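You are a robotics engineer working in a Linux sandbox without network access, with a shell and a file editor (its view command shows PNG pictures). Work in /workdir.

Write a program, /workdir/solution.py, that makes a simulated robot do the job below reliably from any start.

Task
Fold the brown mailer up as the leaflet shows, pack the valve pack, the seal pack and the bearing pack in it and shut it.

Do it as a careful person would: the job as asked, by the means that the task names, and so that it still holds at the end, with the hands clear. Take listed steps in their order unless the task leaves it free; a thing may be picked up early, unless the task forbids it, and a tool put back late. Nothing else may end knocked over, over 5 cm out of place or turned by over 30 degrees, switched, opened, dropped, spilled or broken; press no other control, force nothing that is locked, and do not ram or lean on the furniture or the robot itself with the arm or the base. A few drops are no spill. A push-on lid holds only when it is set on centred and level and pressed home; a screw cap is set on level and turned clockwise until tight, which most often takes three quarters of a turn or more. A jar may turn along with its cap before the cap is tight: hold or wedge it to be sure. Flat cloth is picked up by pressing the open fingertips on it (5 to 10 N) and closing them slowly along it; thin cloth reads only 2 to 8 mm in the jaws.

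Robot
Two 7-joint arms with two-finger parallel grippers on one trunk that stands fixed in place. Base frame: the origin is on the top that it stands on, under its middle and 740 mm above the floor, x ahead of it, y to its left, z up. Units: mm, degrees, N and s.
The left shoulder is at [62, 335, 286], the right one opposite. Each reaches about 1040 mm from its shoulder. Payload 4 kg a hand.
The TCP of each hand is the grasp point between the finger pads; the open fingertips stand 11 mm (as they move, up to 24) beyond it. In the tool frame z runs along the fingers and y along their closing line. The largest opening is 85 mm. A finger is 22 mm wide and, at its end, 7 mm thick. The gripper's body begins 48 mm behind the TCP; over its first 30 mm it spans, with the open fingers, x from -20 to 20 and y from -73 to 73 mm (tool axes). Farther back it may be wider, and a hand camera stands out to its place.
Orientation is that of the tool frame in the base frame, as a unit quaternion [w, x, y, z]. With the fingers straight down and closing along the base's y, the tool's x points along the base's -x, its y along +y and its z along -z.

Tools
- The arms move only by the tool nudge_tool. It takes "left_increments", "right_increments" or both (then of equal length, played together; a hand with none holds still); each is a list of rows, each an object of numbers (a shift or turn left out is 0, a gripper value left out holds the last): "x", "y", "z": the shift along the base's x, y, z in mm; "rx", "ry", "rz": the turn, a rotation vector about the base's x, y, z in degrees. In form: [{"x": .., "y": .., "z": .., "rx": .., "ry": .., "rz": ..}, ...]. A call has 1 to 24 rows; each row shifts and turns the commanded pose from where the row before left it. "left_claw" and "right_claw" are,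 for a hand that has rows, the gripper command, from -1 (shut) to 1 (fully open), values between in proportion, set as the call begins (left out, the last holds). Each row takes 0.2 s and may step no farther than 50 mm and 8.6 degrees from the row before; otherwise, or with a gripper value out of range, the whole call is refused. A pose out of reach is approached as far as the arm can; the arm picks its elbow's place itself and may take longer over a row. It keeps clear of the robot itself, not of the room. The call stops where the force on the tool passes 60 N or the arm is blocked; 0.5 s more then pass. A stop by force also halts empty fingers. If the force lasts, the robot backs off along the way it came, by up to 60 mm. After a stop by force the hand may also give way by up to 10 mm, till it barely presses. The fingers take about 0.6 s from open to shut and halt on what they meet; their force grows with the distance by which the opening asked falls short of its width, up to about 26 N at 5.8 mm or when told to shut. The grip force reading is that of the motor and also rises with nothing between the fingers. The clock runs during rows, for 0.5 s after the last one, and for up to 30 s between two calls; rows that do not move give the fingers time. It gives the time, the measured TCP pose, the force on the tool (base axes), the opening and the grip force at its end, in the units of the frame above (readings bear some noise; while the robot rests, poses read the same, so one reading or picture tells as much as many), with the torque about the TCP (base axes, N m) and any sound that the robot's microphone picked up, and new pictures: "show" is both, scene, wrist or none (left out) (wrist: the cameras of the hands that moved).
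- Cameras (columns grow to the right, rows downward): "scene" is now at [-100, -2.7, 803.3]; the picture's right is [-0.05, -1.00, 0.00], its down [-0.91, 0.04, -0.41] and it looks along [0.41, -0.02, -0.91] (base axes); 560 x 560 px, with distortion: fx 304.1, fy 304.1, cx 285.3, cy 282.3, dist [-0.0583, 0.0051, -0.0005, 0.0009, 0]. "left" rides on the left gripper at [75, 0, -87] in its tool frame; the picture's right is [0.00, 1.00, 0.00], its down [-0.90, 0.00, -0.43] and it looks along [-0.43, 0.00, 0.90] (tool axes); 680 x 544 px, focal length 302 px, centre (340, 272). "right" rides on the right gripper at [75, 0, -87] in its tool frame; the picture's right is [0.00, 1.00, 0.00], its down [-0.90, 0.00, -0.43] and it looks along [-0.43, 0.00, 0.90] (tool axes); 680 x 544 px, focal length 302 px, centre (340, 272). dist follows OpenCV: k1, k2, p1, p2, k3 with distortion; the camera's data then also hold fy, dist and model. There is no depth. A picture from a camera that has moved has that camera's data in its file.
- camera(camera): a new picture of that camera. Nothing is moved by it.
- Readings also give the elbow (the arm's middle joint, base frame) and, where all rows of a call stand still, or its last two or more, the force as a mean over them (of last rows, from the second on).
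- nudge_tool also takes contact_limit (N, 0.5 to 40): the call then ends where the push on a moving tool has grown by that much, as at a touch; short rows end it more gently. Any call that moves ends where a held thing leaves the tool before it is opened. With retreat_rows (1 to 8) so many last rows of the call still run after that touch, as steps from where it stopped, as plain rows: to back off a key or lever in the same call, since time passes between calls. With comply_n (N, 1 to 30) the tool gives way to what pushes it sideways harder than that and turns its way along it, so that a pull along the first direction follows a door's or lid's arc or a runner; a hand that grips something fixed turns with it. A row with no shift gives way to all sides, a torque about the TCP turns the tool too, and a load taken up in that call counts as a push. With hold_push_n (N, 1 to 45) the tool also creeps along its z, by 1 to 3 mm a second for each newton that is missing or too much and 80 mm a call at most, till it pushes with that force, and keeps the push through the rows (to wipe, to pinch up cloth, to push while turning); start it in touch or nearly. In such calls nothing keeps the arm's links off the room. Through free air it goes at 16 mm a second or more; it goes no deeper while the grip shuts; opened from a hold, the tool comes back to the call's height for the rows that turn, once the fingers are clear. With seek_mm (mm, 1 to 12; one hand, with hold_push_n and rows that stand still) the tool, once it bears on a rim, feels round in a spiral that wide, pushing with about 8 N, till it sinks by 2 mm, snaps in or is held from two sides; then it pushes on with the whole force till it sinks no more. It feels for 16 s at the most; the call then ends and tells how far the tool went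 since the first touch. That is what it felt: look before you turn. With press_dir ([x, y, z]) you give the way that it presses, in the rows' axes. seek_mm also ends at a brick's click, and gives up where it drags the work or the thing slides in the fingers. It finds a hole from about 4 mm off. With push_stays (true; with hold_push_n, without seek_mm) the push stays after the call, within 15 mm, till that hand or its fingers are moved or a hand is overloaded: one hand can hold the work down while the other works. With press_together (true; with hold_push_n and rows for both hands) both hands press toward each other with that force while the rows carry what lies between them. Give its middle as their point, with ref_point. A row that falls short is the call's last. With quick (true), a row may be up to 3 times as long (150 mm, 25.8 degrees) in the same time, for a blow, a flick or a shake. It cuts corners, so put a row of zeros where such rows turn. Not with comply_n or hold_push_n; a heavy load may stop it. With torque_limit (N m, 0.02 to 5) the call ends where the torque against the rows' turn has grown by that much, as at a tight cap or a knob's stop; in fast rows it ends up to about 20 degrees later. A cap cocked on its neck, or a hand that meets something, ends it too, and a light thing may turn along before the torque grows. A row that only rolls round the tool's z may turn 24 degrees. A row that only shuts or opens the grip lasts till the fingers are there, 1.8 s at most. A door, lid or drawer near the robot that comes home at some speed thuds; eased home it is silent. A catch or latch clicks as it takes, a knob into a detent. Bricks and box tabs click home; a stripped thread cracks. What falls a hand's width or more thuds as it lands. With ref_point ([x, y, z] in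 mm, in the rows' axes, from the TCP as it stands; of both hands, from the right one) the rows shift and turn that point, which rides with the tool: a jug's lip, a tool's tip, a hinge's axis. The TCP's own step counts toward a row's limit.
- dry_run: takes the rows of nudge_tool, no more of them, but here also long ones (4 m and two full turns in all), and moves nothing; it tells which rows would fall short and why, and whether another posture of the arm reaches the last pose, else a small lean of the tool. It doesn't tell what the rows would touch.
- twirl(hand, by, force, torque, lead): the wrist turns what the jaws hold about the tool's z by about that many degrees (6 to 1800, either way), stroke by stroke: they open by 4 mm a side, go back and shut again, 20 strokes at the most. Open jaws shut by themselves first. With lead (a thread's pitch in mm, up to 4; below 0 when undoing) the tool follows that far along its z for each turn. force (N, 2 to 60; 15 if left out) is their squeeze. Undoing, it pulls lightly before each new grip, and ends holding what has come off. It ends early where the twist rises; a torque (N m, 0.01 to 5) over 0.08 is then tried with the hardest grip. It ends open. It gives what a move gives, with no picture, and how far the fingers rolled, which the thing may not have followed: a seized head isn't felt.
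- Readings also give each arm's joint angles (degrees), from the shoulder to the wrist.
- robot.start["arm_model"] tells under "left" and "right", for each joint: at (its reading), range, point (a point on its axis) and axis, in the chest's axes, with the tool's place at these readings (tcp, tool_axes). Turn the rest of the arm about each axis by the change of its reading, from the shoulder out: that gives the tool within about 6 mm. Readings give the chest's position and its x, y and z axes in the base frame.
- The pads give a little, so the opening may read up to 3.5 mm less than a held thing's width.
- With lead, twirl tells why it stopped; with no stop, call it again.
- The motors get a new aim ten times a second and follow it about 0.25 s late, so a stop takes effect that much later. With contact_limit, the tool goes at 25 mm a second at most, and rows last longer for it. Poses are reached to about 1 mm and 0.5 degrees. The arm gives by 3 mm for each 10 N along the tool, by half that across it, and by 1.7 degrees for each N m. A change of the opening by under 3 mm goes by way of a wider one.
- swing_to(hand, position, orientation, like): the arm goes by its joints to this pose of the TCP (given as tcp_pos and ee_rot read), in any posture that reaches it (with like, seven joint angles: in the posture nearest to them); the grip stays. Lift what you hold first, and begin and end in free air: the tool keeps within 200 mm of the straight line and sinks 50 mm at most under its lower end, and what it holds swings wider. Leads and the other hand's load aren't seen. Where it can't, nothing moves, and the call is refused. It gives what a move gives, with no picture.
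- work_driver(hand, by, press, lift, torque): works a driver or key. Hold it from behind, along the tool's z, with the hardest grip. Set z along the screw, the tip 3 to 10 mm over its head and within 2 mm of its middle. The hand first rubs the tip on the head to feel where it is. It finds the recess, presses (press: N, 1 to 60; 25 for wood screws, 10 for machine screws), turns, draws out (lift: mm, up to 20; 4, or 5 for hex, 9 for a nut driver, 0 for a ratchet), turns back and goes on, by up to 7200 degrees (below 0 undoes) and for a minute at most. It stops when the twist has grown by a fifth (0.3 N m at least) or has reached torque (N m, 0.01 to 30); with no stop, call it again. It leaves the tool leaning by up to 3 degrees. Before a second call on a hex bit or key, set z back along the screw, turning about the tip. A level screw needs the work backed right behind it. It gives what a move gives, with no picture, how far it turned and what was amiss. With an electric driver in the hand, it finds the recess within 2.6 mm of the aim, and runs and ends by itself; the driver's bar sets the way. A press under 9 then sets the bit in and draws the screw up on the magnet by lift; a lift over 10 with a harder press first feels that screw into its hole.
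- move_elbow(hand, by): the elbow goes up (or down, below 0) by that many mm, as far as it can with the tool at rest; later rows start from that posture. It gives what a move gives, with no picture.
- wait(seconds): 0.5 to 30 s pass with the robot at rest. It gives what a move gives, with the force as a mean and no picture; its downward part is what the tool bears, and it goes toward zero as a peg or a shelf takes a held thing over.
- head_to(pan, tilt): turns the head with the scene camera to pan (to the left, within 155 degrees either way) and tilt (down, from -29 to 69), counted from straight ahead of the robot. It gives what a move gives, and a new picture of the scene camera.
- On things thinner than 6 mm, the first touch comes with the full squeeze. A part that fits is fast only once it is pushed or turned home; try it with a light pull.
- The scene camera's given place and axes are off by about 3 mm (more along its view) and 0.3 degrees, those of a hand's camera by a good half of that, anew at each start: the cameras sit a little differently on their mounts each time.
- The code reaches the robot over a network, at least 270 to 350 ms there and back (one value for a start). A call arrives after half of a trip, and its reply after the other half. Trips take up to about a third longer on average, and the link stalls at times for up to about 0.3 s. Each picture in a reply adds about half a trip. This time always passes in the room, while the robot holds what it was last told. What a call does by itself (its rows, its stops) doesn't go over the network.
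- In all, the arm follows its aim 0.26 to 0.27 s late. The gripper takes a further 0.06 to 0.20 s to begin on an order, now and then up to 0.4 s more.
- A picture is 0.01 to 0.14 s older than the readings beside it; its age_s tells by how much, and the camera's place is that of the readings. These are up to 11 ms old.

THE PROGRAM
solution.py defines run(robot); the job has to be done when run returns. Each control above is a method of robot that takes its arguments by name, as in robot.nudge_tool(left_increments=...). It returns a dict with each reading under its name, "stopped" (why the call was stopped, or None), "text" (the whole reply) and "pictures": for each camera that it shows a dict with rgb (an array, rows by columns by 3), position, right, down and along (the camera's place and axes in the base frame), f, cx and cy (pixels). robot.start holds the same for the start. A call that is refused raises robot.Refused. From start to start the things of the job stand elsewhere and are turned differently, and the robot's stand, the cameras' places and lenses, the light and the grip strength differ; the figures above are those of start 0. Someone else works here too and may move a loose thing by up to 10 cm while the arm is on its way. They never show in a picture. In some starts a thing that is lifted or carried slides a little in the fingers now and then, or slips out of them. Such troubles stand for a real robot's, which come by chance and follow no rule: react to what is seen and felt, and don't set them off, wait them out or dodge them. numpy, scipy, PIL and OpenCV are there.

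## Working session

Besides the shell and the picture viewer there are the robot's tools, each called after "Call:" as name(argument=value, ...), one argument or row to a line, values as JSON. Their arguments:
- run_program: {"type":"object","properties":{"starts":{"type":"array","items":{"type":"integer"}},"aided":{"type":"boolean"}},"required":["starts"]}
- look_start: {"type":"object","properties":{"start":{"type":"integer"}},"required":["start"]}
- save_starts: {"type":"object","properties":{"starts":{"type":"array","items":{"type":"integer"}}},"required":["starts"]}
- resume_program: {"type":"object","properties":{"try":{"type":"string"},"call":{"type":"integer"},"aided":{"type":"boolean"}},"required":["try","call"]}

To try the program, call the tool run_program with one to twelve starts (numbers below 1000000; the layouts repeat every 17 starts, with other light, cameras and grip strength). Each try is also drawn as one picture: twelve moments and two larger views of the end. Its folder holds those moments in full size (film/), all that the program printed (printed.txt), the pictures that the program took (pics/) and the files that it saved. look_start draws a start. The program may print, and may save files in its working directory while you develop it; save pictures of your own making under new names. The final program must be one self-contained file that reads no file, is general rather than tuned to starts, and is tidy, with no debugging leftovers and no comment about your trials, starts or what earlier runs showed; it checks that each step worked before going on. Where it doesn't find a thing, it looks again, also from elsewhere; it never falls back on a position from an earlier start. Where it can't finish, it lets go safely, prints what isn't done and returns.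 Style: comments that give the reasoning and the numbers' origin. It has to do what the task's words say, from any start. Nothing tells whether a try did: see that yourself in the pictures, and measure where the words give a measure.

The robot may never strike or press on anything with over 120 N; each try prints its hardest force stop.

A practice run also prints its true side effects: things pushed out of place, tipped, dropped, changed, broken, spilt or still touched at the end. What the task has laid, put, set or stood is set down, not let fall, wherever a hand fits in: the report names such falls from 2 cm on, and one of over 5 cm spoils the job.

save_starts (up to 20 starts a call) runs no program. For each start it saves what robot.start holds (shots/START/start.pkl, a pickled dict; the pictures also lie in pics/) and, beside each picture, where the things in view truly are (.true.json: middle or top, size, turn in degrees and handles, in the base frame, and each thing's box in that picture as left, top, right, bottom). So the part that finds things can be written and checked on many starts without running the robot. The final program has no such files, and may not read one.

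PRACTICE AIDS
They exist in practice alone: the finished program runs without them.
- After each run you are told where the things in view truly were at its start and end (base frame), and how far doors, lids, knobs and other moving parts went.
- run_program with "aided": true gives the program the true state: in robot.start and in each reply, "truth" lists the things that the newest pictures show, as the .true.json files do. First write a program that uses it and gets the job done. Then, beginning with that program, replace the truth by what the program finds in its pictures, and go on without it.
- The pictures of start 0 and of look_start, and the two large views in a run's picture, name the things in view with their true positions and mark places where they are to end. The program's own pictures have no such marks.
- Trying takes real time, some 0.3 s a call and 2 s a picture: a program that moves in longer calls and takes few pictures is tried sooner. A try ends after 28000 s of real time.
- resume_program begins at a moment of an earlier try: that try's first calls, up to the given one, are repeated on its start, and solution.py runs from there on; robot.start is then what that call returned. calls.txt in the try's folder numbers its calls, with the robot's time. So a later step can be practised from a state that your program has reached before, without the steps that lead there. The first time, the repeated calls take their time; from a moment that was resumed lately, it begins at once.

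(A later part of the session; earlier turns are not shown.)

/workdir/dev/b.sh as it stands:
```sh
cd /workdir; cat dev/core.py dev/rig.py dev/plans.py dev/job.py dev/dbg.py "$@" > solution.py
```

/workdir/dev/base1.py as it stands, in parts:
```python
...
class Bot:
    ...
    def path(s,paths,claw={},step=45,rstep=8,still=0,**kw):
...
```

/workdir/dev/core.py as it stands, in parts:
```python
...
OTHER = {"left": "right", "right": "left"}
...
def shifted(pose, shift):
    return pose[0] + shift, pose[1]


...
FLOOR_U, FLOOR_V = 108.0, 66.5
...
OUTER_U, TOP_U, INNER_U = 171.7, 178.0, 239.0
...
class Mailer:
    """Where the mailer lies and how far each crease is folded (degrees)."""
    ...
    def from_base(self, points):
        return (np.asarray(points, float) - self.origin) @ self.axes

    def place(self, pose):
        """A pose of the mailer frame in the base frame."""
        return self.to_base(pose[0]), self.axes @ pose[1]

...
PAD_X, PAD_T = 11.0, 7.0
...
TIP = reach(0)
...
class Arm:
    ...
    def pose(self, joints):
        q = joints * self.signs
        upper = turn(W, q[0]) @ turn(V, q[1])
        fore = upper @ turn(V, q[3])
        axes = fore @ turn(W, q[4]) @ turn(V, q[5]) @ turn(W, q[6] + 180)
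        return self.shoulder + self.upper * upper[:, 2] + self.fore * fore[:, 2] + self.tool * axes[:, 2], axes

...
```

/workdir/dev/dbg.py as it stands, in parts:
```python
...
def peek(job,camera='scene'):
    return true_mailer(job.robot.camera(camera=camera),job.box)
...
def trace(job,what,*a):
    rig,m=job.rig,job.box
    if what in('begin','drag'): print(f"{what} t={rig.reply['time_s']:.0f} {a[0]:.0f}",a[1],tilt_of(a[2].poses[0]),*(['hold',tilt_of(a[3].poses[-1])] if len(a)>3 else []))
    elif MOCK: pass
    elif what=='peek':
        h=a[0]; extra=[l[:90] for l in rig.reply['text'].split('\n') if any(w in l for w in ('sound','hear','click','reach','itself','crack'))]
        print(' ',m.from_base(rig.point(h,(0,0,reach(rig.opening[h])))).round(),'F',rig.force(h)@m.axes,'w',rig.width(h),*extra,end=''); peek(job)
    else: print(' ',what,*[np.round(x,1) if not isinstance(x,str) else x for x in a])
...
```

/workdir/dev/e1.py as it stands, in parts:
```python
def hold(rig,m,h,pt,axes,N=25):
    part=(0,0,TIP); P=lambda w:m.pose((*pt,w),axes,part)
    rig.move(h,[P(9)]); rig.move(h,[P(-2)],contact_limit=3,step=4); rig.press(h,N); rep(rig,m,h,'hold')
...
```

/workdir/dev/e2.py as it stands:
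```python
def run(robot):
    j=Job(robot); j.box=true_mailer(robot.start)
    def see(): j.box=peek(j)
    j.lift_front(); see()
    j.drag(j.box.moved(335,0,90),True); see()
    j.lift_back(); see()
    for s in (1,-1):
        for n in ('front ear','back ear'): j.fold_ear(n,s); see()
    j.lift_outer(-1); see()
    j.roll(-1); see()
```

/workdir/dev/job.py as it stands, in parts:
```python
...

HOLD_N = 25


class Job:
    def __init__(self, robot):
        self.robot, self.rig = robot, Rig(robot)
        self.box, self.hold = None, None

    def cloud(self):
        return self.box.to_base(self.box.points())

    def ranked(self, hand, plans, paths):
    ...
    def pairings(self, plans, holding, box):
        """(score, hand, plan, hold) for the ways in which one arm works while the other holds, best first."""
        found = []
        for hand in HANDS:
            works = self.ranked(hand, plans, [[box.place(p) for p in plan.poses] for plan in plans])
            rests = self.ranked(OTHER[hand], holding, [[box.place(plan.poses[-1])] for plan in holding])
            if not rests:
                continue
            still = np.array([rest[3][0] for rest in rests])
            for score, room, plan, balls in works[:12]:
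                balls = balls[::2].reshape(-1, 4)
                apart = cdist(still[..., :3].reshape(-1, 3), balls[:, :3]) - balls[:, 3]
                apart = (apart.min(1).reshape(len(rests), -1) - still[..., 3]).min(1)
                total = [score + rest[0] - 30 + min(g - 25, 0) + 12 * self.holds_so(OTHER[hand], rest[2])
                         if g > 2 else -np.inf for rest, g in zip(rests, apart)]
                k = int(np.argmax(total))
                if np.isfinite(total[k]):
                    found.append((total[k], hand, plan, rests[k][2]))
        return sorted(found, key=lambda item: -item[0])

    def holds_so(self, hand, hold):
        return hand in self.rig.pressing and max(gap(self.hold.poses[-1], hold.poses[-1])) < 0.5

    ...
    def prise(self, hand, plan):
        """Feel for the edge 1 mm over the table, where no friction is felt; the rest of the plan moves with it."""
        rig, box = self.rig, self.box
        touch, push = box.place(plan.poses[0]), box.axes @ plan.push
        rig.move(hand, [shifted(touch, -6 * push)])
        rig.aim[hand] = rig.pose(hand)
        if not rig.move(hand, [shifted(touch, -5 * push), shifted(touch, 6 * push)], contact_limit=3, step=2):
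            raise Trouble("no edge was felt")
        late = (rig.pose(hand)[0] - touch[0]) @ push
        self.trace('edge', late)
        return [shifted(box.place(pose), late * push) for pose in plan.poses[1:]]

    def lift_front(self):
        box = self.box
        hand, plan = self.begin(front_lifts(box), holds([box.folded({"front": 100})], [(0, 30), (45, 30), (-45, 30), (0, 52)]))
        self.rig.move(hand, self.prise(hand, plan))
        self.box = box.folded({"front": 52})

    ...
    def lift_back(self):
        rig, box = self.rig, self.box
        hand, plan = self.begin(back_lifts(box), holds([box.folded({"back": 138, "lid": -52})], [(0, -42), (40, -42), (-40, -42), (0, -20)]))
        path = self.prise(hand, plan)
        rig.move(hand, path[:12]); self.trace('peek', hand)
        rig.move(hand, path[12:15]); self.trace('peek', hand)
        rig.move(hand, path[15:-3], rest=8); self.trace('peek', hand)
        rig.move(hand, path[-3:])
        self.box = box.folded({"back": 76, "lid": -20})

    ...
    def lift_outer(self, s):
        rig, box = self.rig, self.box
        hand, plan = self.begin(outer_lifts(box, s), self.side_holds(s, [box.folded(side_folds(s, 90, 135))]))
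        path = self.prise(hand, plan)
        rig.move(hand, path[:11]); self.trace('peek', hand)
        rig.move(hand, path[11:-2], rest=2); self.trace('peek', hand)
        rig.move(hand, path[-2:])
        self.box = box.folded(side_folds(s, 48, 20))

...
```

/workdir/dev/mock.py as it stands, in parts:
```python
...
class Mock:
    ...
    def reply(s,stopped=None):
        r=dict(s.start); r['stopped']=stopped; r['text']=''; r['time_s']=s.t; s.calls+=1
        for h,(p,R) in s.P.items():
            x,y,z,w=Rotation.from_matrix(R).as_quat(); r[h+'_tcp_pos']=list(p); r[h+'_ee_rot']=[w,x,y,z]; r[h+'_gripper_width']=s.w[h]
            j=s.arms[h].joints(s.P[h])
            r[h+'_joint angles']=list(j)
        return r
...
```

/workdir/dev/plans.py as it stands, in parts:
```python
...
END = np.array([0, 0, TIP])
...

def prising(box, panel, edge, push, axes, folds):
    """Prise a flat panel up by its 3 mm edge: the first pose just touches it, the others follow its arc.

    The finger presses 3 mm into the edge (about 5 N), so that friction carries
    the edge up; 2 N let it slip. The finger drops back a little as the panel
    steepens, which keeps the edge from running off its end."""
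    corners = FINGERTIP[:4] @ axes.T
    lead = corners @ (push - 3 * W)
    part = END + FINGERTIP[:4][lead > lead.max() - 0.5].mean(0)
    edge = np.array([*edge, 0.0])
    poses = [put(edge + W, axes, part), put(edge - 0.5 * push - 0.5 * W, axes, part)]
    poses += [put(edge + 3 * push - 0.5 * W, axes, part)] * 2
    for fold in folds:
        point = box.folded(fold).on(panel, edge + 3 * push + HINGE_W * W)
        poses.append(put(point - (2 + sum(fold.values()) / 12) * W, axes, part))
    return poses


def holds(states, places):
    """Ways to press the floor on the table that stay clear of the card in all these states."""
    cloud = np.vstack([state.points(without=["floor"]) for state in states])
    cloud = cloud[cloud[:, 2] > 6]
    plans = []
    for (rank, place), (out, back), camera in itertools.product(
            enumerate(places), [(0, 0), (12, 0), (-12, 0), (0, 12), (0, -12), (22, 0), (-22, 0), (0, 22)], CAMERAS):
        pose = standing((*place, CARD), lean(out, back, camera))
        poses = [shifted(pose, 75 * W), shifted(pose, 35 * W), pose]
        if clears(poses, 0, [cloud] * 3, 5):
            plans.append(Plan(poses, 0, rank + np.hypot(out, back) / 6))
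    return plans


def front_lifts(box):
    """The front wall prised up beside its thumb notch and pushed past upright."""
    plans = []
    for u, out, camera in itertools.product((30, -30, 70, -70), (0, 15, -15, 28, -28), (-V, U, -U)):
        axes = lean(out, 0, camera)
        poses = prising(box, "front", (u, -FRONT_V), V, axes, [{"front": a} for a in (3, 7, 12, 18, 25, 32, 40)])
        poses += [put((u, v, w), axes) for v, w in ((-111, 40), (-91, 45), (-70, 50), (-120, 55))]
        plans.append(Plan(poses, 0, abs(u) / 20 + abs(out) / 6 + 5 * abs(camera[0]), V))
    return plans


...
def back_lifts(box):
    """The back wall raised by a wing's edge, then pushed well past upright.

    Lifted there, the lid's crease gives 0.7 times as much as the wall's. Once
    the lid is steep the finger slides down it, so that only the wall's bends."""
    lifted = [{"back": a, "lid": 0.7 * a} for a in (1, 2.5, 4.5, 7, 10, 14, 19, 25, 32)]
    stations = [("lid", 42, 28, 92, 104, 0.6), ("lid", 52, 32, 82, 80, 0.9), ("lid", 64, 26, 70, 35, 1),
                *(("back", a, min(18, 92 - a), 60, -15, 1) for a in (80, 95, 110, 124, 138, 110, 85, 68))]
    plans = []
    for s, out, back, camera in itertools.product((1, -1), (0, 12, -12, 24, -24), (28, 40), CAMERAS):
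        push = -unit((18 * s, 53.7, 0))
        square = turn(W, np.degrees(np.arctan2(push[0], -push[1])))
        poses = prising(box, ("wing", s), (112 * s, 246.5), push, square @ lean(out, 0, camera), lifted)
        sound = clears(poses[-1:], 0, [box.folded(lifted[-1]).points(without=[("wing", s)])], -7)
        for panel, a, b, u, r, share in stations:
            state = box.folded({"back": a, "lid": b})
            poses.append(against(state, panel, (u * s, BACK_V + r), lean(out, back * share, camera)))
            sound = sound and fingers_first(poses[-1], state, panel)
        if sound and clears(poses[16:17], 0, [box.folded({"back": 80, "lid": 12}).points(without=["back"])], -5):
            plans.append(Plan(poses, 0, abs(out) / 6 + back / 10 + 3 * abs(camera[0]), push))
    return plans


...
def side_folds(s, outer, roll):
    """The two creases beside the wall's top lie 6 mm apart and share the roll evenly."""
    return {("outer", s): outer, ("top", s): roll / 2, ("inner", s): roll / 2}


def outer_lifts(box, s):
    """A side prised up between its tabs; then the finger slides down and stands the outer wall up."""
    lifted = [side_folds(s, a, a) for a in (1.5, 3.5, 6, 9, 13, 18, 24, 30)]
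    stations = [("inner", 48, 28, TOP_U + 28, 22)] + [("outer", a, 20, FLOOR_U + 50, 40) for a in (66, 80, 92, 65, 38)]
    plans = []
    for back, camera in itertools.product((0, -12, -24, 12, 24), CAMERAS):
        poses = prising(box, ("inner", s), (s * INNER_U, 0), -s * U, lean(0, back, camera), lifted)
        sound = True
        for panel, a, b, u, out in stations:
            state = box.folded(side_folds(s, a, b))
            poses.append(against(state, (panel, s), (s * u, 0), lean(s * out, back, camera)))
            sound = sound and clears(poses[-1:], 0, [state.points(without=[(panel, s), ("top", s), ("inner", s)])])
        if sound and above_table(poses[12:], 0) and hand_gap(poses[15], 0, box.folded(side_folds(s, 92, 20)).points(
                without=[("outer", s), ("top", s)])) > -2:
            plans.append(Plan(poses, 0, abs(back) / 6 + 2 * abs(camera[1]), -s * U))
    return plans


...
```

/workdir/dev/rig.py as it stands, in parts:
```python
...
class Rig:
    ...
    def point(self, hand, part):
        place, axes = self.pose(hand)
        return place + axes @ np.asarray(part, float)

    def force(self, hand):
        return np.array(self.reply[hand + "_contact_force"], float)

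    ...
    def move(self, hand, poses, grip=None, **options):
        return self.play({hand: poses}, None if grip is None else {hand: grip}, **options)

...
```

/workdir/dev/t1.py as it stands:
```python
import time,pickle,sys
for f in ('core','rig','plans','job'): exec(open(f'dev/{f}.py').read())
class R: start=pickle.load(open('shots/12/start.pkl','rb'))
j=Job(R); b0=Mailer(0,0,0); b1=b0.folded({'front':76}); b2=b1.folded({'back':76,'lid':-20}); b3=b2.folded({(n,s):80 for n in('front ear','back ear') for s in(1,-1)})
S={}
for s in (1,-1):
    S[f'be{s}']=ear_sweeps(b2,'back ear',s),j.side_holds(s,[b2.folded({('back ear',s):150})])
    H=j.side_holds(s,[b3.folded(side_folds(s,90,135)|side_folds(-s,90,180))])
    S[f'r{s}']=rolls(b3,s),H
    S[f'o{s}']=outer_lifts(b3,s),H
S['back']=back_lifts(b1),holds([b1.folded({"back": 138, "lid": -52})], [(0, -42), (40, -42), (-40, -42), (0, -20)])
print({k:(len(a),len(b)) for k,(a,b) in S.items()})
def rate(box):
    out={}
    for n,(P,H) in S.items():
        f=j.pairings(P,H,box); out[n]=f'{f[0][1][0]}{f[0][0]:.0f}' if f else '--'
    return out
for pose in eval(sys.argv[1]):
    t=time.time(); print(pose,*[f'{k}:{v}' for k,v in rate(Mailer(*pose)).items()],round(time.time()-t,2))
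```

```bash
cd /workdir
python3 - <<'E'
s=open('dev/plans.py').read()
s=s.replace("def prising(box, panel, edge, push, axes, folds):","def prising(box, panel, edge, push, axes, folds, bite=3.5):")
s=s.replace('''    The finger presses 3 mm into the edge (about 5 N), so that friction carries
    the edge up; 2 N let it slip. The finger drops back a little as the panel
    steepens, which keeps the edge from running off its end."""''','''    The finger is aimed a bite into the edge (the arm gives, 1.8 N a mm), so that
    friction carries the edge up. The finger drops back a little as the panel
    steepens, which keeps the edge from running off its end."""''')
s=s.replace("edge + 3 * push","edge + bite * push")
s=s.replace('for a in (3, 7, 12, 18, 25, 32, 40)])','for a in (3, 7, 12, 18, 25, 32, 40)], 6)')
s=s.replace('"lid": 0.7 * a} for a in (1, 2.5, 4.5, 7, 10, 14, 19, 25, 32)]','"lid": 0.4 * a} for a in (1.2, 3, 5.5, 8.5, 12, 17, 23, 30, 38)]')
s=s.replace('("lid", 42, 28, 92, 104, 0.6), ("lid", 52, 32, 82, 80, 0.9), ("lid", 64, 26, 70, 35, 1)','("lid", 50, 20, 92, 104, 0.6), ("lid", 62, 22, 82, 80, 0.9), ("lid", 72, 18, 70, 35, 1)')
s=s.replace('min(18, 92 - a), 60, -15, 1) for a in (80, 95, 110, 124, 138, 110, 85, 68)','min(10, 92 - a), 60, -15, 1) for a in (84, 97, 110, 124, 138, 110, 85, 68)').replace('{"back": 80, "lid": 12}','{"back": 84, "lid": 8}')
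s=s.replace('side_folds(s, a, a) for a in (1.5, 3.5, 6, 9, 13, 18, 24, 30)','side_folds(s, a, 0.6 * a) for a in (1.5, 4, 7, 11, 16, 22, 29, 37)')
s=s.replace('("inner", 48, 28, TOP_U + 28, 22)] + [("outer", a, 20, FLOOR_U + 50, 40) for a in (66, 80, 92, 65, 38)]','("inner", 55, 20, TOP_U + 28, 22)] + [("outer", a, 16, FLOOR_U + 50, 40) for a in (70, 82, 92, 65, 38)]').replace('side_folds(s, 92, 20)','side_folds(s, 92, 16)')
open('dev/plans.py','w').write(s)
s=open('dev/job.py').read()
s=s.replace("HOLD_N = 25","HOLD_N = 30").replace('side_folds(s, 48, 20)','side_folds(s, 48, 16)')
s=s.replace('''        self.rig.move(hand, self.prise(hand, plan))
''','''        path = self.prise(hand, plan)
        self.rig.move(hand, path[:-1]); self.trace('peek', hand)
        self.rig.move(hand, path[-1:])
''')
open('dev/job.py','w').write(s)
E
sh dev/b.sh dev/e2.py; python3 dev/mock.py 12 2>&1 | tail -20
```

```text
begin t=0 22 right lean(-0,-0,-v)@[ -30. -140.    1.] hold lean(-0,-0,+v)@[45. 30.  3.]
drag t=19 26 left lean(-0,-0,-u)@[ 35. -66.  32.]
begin t=37 7 left lean(-0,-0,-u)@[-114.  254.    1.] hold lean(-0,-12,-v)@[  0. -42.   5.]
begin t=58 27 left lean(15,-0,+u)@[ 158. -101.   28.] hold lean(-0,-0,-v)@[-45. -10.   3.]
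begin t=83 36 left lean(32,-21,+v)@[156. 114.  25.] hold lean(-0,-0,-v)@[-45. -10.   3.]
begin t=93 28 right lean(-15,-0,-u)@[-158. -101.   28.] hold lean(-0,-0,+u)@[ 45. -10.   3.]
begin t=106 36 right lean(-32,-21,+v)@[-156.  114.   25.] hold lean(-0,-0,+u)@[ 45. -10.   3.]
begin t=116 39 right lean(-0,-12,-u)@[-250.    7.    3.] hold lean(-0,-0,+u)@[ 45. -10.   3.]
begin t=132 24 right lean(-45,-8,-v)@[-209.   -8.   77.] hold lean(-0,-0,+u)@[ 70. -10.   3.]
start 12 sim 150 calls 66 pics 9 cpu 25.3
```

Call:
run_program(
  starts=[12],
  aided=true,
)

```text
start 12: the program crashed; ended at 46 s after 20 calls; force stops 0; side effects: none; picture: runs/015_start12/film.png
truly, at the start (base frame, mm): brown mailer middle [265.0, -62.0, 2.0], turned 105.0 degrees; valve pack middle [279.0, -392.0, 10.0], turned 102.0 degrees; brown mailer inside top [262.0, -63.0, 3.0], turned 105.0 degrees; seal pack middle [171.0, -310.0, 9.0], turned 112.0 degrees; bearing pack middle [71.0, 183.0, 9.0], turned 96.0 degrees; brown mailer left inner wall middle [320.0, -264.0, 2.0], turned to 0.0 degrees (shut 90.0, open 0.0); brown mailer front wall middle [360.0, -36.0, 2.0], turned to 0.0 degrees (shut 90.0, open 0.0); brown mailer left front ear middle [394.0, -167.0, 2.0], turned to -0.0 degrees (shut 90.0, open 0.0); brown mailer left wall top middle [311.0, -231.0, 2.0], turned to 0.0 degrees (shut 90.0, open 0.0); brown mailer left outer wall middle [302.0, -197.0, 2.0], turned to 0.0 degrees (shut 90.0, open 0.0); brown mailer right front ear middle [324.0, 93.0, 2.0], turned to -0.0 degrees (shut 90.0, open 0.0); brown mailer left back ear middle [207.0, -217.0, 2.0], turned to 0.0 degrees (shut 90.0, open 0.0)
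truly, at the end (base frame, mm): brown mailer middle [266.0, -63.0, 2.0], turned 104.0 degrees; valve pack middle [279.0, -392.0, 10.0], turned 102.0 degrees; brown mailer inside top [262.0, -64.0, 3.0], turned 104.0 degrees; seal pack middle [171.0, -310.0, 9.0], turned 112.0 degrees; bearing pack middle [71.0, 183.0, 9.0], turned 96.0 degrees; brown mailer front wall middle [360.0, -39.0, 2.0], turned to 1.1 degrees (shut 90.0, open 0.0); brown mailer right front ear middle [326.0, 92.0, 2.0], turned to 0.0 degrees (shut 90.0, open 0.0); brown mailer right outer wall middle [231.0, 73.0, 2.0], turned to 0.0 degrees (shut 90.0, open 0.0); brown mailer right wall top middle [222.0, 107.0, 2.0], turned to -0.0 degrees (shut 90.0, open 0.0); brown mailer left front ear middle [393.0, -170.0, 2.0], turned to -0.0 degrees (shut 90.0, open 0.0); brown mailer right inner wall middle [214.0, 140.0, 2.0], turned to -0.0 degrees (shut 90.0, open 0.0); brown mailer left outer wall middle [300.0, -198.0, 2.0], turned to 0.1 degrees (shut 90.0, open 0.0); brown mailer back wall middle [170.0, -87.0, 2.0], turned to 0.0 degrees (shut 90.0, open 0.0); brown mailer right back ear middle [139.0, 44.0, 2.0], turned to 0.0 degrees (shut 90.0, open 0.0); brown mailer left wall top middle [309.0, -232.0, 2.0], turned to -0.0 degrees (shut 90.0, open 0.0); brown mailer left inner wall middle [317.0, -265.0, 2.0], turned to -0.0 degrees (shut 90.0, open 0.0)
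truly, parts that move: brown mailer left inner wall turns from 90 (shut) to 0 (open) degrees: 0 at the start, 0 to 0 on the way, -0 at the end; brown mailer front wall turns from 90 (shut) to 0 (open) degrees: 0 at the start, 0 to 1.1 on the way, 1.1 at the end; brown mailer left front ear turns from 90 (shut) to 0 (open) degrees: -0 at the start, -0 to -0 on the way, -0 at the end; brown mailer left wall top turns from 90 (shut) to 0 (open) degrees: 0 at the start, 0 to 0 on the way, -0 at the end; brown mailer left outer wall turns from 90 (shut) to 0 (open) degrees: 0 at the start, 0 to 0.1 on the way, 0.1 at the end; brown mailer right front ear turns from 90 (shut) to 0 (open) degrees: -0 at the start, -0 to -0 on the way, 0 at the end; brown mailer left back ear turns from 90 (shut) to 0 (open) degrees: 0 at the start, 0 to 0 on the way, 0 at the end; brown mailer back wall turns from 90 (shut) to 0 (open) degrees: -0 at the start, -0 to -0 on the way, 0 at the end
   T X=265 Y=-62 yaw=105
begin t=0 22 right lean(-0,-0,-v)@[ -30. -140.    1.] hold lean(-0,-0,+v)@[45. 30.  3.]
  edge -0.2
  [-31. -71.  50.] F [-0.2  0.8  0.2] w 0.2   T X=264 Y=-63 front=1 yaw=104
   T 
drag t=22 26 left lean(-0,-0,-u)@[ 35. -66.  32.]
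  [ 35. -79.  31.] F [ 0.4 -0.3  0. ] w 0.2   T X=266
  [ 35. -44.  21.] F [-0.7  0.1 -0.7] w 0.2   T 
   T 
Traceback (most recent call last):
  File "solution.py", line 917, in run
    j.lift_back(); see()
    ~~~~~~~~~~~^^
  File "solution.py", line 840, in lift_back
    hand, plan = self.begin(back_lifts(box), holds([box.folded({"back": 138, "lid": -52})], [(0, -42), (40, -42), (-40, -42), (0, -20)]))
                 ~~~~~~~~~~^^^^^^^^^^^^^^^^^^^^^^^^^^^^^^^^^^^^^^^^^^^^^^^^^^^^^^^^^^^^^^^^^^^^^^^^^^^^^^^^^^^^^^^^^^^^^^^^^^^^^^^^^^^^^^
  File "solution.py", line 779, in begin
    raise Trouble("the arms find no way to work together")
<run_path>.Trouble: the arms find no way to work together
```

```bash
cd /workdir && cat > dev/e3.py <<'E'
def run(robot):
    j=Job(robot); rig=j.rig; m=j.box=Mailer(265.3,-62.3,105); h='right'; E=(-PAD_X,0,TIP)
    def rep(t): print(t,m.from_base(rig.point(h,E)).round(2),'F',rig.force(h)@m.axes,'hold',m.from_base(rig.point('left',END)),rig.force('left')@m.axes,rig.reply['stopped'],end=''); peek(j)
    plan=front_lifts(m)[15]
    late=(rig.pose(h)[0]-m.place(plan.poses[0])[0])@m.axes@V
    P=[m.place(shifted(p,late*V)) for p in plan.poses]
    rig.move(h,P[1:4]); rep('as before')
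    rig.move(h,P[4:6]); rep('7')
    rig.move(h,P[6:8]); rep('18')
    rig.move(h,P[8:11]); rep('40')
E
sh dev/b.sh dev/e3.py
```

```text
(no output)
```

Call:
resume_program(
  try="013_start12",
  call=6,
  aided=true,
)

```text
start 12: the program ran to its end; ended at 24 s after 8 calls; force stops 0; side effects: spares mailer is still touched; picture: runs/016_start12/film.png
truly, at the start (base frame, mm): brown mailer middle [265.0, -62.0, 2.0], turned 105.0 degrees; valve pack middle [279.0, -392.0, 10.0], turned 102.0 degrees; brown mailer inside top [262.0, -63.0, 3.0], turned 105.0 degrees; seal pack middle [171.0, -310.0, 9.0], turned 112.0 degrees; bearing pack middle [71.0, 183.0, 9.0], turned 96.0 degrees; brown mailer left inner wall middle [320.0, -264.0, 2.0], turned to 0.0 degrees (shut 90.0, open 0.0); brown mailer front wall middle [360.0, -36.0, 2.0], turned to 0.0 degrees (shut 90.0, open 0.0); brown mailer left front ear middle [394.0, -167.0, 2.0], turned to -0.0 degrees (shut 90.0, open 0.0); brown mailer left wall top middle [311.0, -231.0, 2.0], turned to 0.0 degrees (shut 90.0, open 0.0); brown mailer left outer wall middle [302.0, -197.0, 2.0], turned to 0.0 degrees (shut 90.0, open 0.0); brown mailer right front ear middle [324.0, 93.0, 2.0], turned to -0.0 degrees (shut 90.0, open 0.0); brown mailer left back ear middle [207.0, -217.0, 2.0], turned to 0.0 degrees (shut 90.0, open 0.0)
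truly, at the end (base frame, mm): brown mailer middle [264.0, -63.0, 2.0], turned 104.0 degrees; valve pack middle [279.0, -392.0, 10.0], turned 102.0 degrees; brown mailer inside top [260.0, -64.0, 3.0], turned 104.0 degrees; seal pack middle [171.0, -310.0, 9.0], turned 112.0 degrees; bearing pack middle [71.0, 183.0, 9.0], turned 96.0 degrees; brown mailer front wall middle [359.0, -39.0, 2.0], turned to 0.0 degrees (shut 90.0, open 0.0); brown mailer back wall middle [169.0, -87.0, 2.0], turned to 0.0 degrees (shut 90.0, open 0.0); brown mailer right outer wall middle [230.0, 73.0, 2.0], turned to 0.0 degrees (shut 90.0, open 0.0); brown mailer right back ear middle [137.0, 44.0, 2.0], turned to 0.0 degrees (shut 90.0, open 0.0); brown mailer left front ear middle [391.0, -170.0, 2.0], turned to 0.0 degrees (shut 90.0, open 0.0); brown mailer right wall top middle [221.0, 106.0, 2.0], turned to -0.0 degrees (shut 90.0, open 0.0); brown mailer right front ear middle [325.0, 91.0, 2.0], turned to 0.0 degrees (shut 90.0, open 0.0); brown mailer right inner wall middle [213.0, 140.0, 2.0], turned to -0.0 degrees (shut 90.0, open 0.0); brown mailer lid middle [76.0, -111.0, 2.0], turned to -0.0 degrees (shut 90.0, open 0.0); brown mailer left outer wall middle [299.0, -199.0, 2.0], turned to 0.1 degrees (shut 90.0, open 0.0); brown mailer right lid wing middle [44.0, 5.0, 2.0], turned to 0.0 degrees (shut 90.0, open 0.0)
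truly, parts that move: brown mailer left inner wall turns from 90 (shut) to 0 (open) degrees: 0 at the start, 0 to 0 on the way, 0 at the end; brown mailer front wall turns from 90 (shut) to 0 (open) degrees: 0 at the start, 0 to 5.5 on the way, 0 at the end; brown mailer left front ear turns from 90 (shut) to 0 (open) degrees: -0 at the start, -0 to -0 on the way, 0 at the end; brown mailer left wall top turns from 90 (shut) to 0 (open) degrees: 0 at the start, 0 to 0 on the way, 0 at the end; brown mailer left outer wall turns from 90 (shut) to 0 (open) degrees: 0 at the start, 0 to 0.1 on the way, 0.1 at the end; brown mailer right front ear turns from 90 (shut) to 0 (open) degrees: -0 at the start, -0 to -0 on the way, 0 at the end; brown mailer left back ear turns from 90 (shut) to 0 (open) degrees: 0 at the start, 0 to 0 on the way, 0 at the end; brown mailer back wall turns from 90 (shut) to 0 (open) degrees: 0 at the start, 0 to 0 on the way, 0 at the end
as before [ -30.7 -128.7    0.2] F [ 0.2 -7.9  0.1] hold [44.  30.8  2.6] [ 5.   1.6 25.4] None   T X=265 Y=-62 yaw=105
7 [ -31.1 -128.1    5.7] F [-0.9 -8.  -1.6] hold [44.  30.9  2.6] [ 5.1  1.3 25.2] None   T Y=-63 front=6
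18 [ -29.6 -120.1   14.7] F [-0.6  0.2  0.5] hold [43.8 31.2  2.6] [ 4.2  2.  26.2] None   T X=264 front=0 yaw=104
40 [ -30.1 -109.3   32.7] F [-0.1 -0.7 -0.2] hold [43.7 31.1  2.6] [ 4.5  2.  26.3] None   T
```

```bash
cd /workdir
python3 - <<'E'
s=open('dev/plans.py').read()
s=s.replace('for a in (3, 7, 12, 18, 25, 32, 40)], 6)','for a in (3, 7, 12, 18, 25, 32, 40)], 8.5)').replace('folds, bite=3.5)','folds, bite=4)')
open('dev/plans.py','w').write(s)
s=open('dev/job.py').read()
s=s.replace("HOLD_N = 30","HOLD_N = 38")
s=s.replace('''                total = [score + rest[0] - 30 + min(g - 25, 0) + 12 * self.holds_so(OTHER[hand], rest[2])
''','''                total = [score + rest[0] - 30 + min(g - 25, 0) + 12 * self.holds_so(OTHER[hand], rest[2])
                         - twist(plan, rest[2])
''')
s=s.replace('''class Job:''','''def twist(plan, hold):
    """Cost of pushing past the holding finger: the blank turns under it at about 0.9 N m."""
    if plan.push is None:
        return 0
    bite = (plan.poses[2][0] - plan.poses[0][0]) @ plan.push
    lever = np.cross(plan.poses[0][0] - hold.poses[-1][0], plan.push)[2]
    return (1.8 * bite * lever / 200) ** 2


class Job:''')
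s=s.replace("[(0, 30), (45, 30), (-45, 30), (0, 52)]","[(u, v) for v in (35, 52) for u in (30, -30, 70, -70)]")
s=s.replace("[(0, -42), (40, -42), (-40, -42), (0, -20)]","[(u, v) for v in (-42, -20) for u in (0, 45, -45, 80, -80)]")
s=s.replace('''        return [shifted(box.place(pose), late * push) for pose in plan.poses[1:]]''','''        path = [shifted(box.place(pose), late * push) for pose in plan.poses[1:]]
        rig.move(hand, path[:1] + path[:3])
        self.trace('bite', rig.force(hand) @ box.axes)
        return path[2:]''')
s=s.replace("path[:12]); self","path[:10]); self").replace("path[12:15]); self","path[10:13]); self").replace("path[15:-3]","path[13:-3]").replace("path[:11]); self","path[:9]); self").replace("path[11:-2]","path[9:-2]")
s=s.replace('''        self.rig.move(hand, path[:-1]); self.trace('peek', hand)
''','''        self.rig.move(hand, path[:-1]); self.trace('peek', hand)
''')
open('dev/job.py','w').write(s)
s=open('dev/plans.py').read()
s=s.replace("for (rank, place), (out, back), camera in itertools.product(\n            enumerate(places),","for place, (out, back), camera in itertools.product(\n            places,").replace("rank + np.hypot(out, back) / 6","np.hypot(*np.subtract(place, places[0])) / 50 + np.hypot(out, back) / 6")
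open('dev/plans.py','w').write(s)
s=open('dev/e2.py').read()
s=s.replace("j.lift_front(); see()","j.lift_front(); see()\n    if j.box.folds['front']<30: return")
s=s.replace("j.lift_back(); see()","j.lift_back(); see()\n    if j.box.folds['back']<50: return")
open('dev/e2.py','w').write(s)
E
sh dev/b.sh dev/e2.py; python3 dev/mock.py 12 2>&1 | tail -20
```

```text
begin t=0 21 right lean(-0,-0,-v)@[  30. -140.    1.] hold lean(-0,-0,-u)@[30. 52.  3.]
drag t=20 28 left lean(-0,-0,-u)@[ 35. -66.  32.]
begin t=36 7 left lean(-0,-0,-u)@[-114.  254.    1.] hold lean(-0,-12,-v)@[  0. -42.   5.]
begin t=58 27 left lean(15,-0,+u)@[ 158. -101.   28.] hold lean(-0,-0,-v)@[-45. -10.   3.]
begin t=83 36 left lean(32,-21,+v)@[156. 114.  25.] hold lean(-0,-0,-v)@[-45. -10.   3.]
begin t=94 28 right lean(-15,-0,-u)@[-158. -101.   28.] hold lean(-0,-0,+u)@[ 45. -10.   3.]
begin t=106 36 right lean(-32,-21,+v)@[-156.  114.   25.] hold lean(-0,-0,+u)@[ 45. -10.   3.]
begin t=117 38 right lean(-0,-12,-u)@[-250.    7.    3.] hold lean(-0,-0,+u)@[ 45. -10.   3.]
begin t=134 25 right lean(-45,-8,-v)@[-209.   -8.   77.] hold lean(-0,-0,+u)@[ 70. -10.   3.]
start 12 sim 152 calls 69 pics 9 cpu 26.3
```

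Call:
run_program(
  starts=[12],
  aided=true,
)

```text
start 12: the program ran to its end; ended at 72 s after 34 calls; force stops 0; side effects: spares mailer is still touched; picture: runs/017_start12/film.png
truly, at the start (base frame, mm): brown mailer middle [265.0, -62.0, 2.0], turned 105.0 degrees; valve pack middle [279.0, -392.0, 10.0], turned 102.0 degrees; brown mailer inside top [262.0, -63.0, 3.0], turned 105.0 degrees; seal pack middle [171.0, -310.0, 9.0], turned 112.0 degrees; bearing pack middle [71.0, 183.0, 9.0], turned 96.0 degrees; brown mailer left inner wall middle [320.0, -264.0, 2.0], turned to 0.0 degrees (shut 90.0, open 0.0); brown mailer front wall middle [360.0, -36.0, 2.0], turned to 0.0 degrees (shut 90.0, open 0.0); brown mailer left front ear middle [394.0, -167.0, 2.0], turned to -0.0 degrees (shut 90.0, open 0.0); brown mailer left wall top middle [311.0, -231.0, 2.0], turned to 0.0 degrees (shut 90.0, open 0.0); brown mailer left outer wall middle [302.0, -197.0, 2.0], turned to 0.0 degrees (shut 90.0, open 0.0); brown mailer right front ear middle [324.0, 93.0, 2.0], turned to -0.0 degrees (shut 90.0, open 0.0); brown mailer left back ear middle [207.0, -217.0, 2.0], turned to 0.0 degrees (shut 90.0, open 0.0)
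truly, at the end (base frame, mm): brown mailer middle [253.0, 1.0, 2.0], turned 91.0 degrees; valve pack middle [279.0, -392.0, 10.0], turned 102.0 degrees; brown mailer inside top [249.0, 1.0, 3.0], turned 91.0 degrees; seal pack middle [171.0, -310.0, 9.0], turned 112.0 degrees; bearing pack middle [68.0, 189.0, 9.0], turned 89.0 degrees; brown mailer front wall middle [344.0, 2.0, 21.0], turned to 38.4 degrees (shut 90.0, open 0.0); brown mailer back wall middle [154.0, -1.0, 2.0], turned to 0.1 degrees (shut 90.0, open 0.0); brown mailer left front ear middle [345.0, -133.0, 20.0], turned to -0.0 degrees (shut 90.0, open 0.0); brown mailer left outer wall middle [254.0, -139.0, 2.0], turned to 0.0 degrees (shut 90.0, open 0.0); brown mailer left lid wing middle [58.0, -123.0, 2.0], turned to 0.9 degrees (shut 90.0, open 0.0); brown mailer lid middle [58.0, -2.0, 2.0], turned to 0.0 degrees (shut 90.0, open 0.0); brown mailer left wall top middle [255.0, -174.0, 2.0], turned to 0.0 degrees (shut 90.0, open 0.0); brown mailer left inner wall middle [255.0, -208.0, 2.0], turned to -0.0 degrees (shut 90.0, open 0.0); brown mailer right front ear middle [341.0, 137.0, 20.0], turned to -0.0 degrees (shut 90.0, open 0.0); brown mailer right outer wall middle [251.0, 141.0, 2.0], turned to 0.0 degrees (shut 90.0, open 0.0); brown mailer tuck flap middle [-35.0, -3.0, 2.0], turned to -0.4 degrees (shut 90.0, open 0.0)
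truly, parts that move: brown mailer left inner wall turns from 90 (shut) to 0 (open) degrees: 0 at the start, 0 to 0 on the way, -0 at the end; brown mailer front wall turns from 90 (shut) to 0 (open) degrees: 0 at the start, 0 to 97.5 on the way, 38.4 at the end; brown mailer left front ear turns from 90 (shut) to 0 (open) degrees: -0 at the start, -0 to -0 on the way, -0 at the end; brown mailer left wall top turns from 90 (shut) to 0 (open) degrees: 0 at the start, 0 to 0 on the way, 0 at the end; brown mailer left outer wall turns from 90 (shut) to 0 (open) degrees: 0 at the start, 0 to 0.2 on the way, 0 at the end; brown mailer right front ear turns from 90 (shut) to 0 (open) degrees: -0 at the start, -0 to -0 on the way, -0 at the end; brown mailer left back ear turns from 90 (shut) to 0 (open) degrees: 0 at the start, 0 to 0 on the way, 0 at the end; brown mailer back wall turns from 90 (shut) to 0 (open) degrees: -0 at the start, -1.3 to 0.3 on the way, 0.1 at the end
   T X=265 Y=-62 yaw=105
begin t=0 21 right lean(-0,-0,-v)@[  30. -140.    1.] hold lean(-0,-0,-u)@[30. 52.  3.]
  edge -0.3
  bite [ -1.  -11.4  -0.1]
  [ 29. -73.  50.] F [ 1.  -4.4 -0.1] w 0.2   T front=98
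   T front=49
drag t=24 28 left lean(-0,-0,-u)@[ 35. -66.  32.]
  [ 34. -73.  36.] F [1.3 1.6 7.7] w 13.6   T X=241 Y=-70 front=53 yaw=106
  [ 35. -44.  23.] F [-0.   1.   1.2] w 0.0   T X=257 Y=1 front=18 tilt=1 yaw=90
   T X=252 Y=0 front=38 tilt=0 yaw=91
begin t=43 -19 left lean(-11,-4,+v)@[-109.  259.    3.] hold lean(-22,-0,-v)@[-45. -42.   6.]
  edge -0.8
  bite [-3.   5.5 -0.6]
  [-108.  197.  126.] F [ 0.8 -0.1 -0.3] w 0.0   T Y=1
  [-70.  99.  97.] F [ 0.   0.3 -0.5] w 0.0   T 
  [-60.  36.  37.] F [-0.1 -0.4 -0.1] w 0.0   T X=253
   T
```

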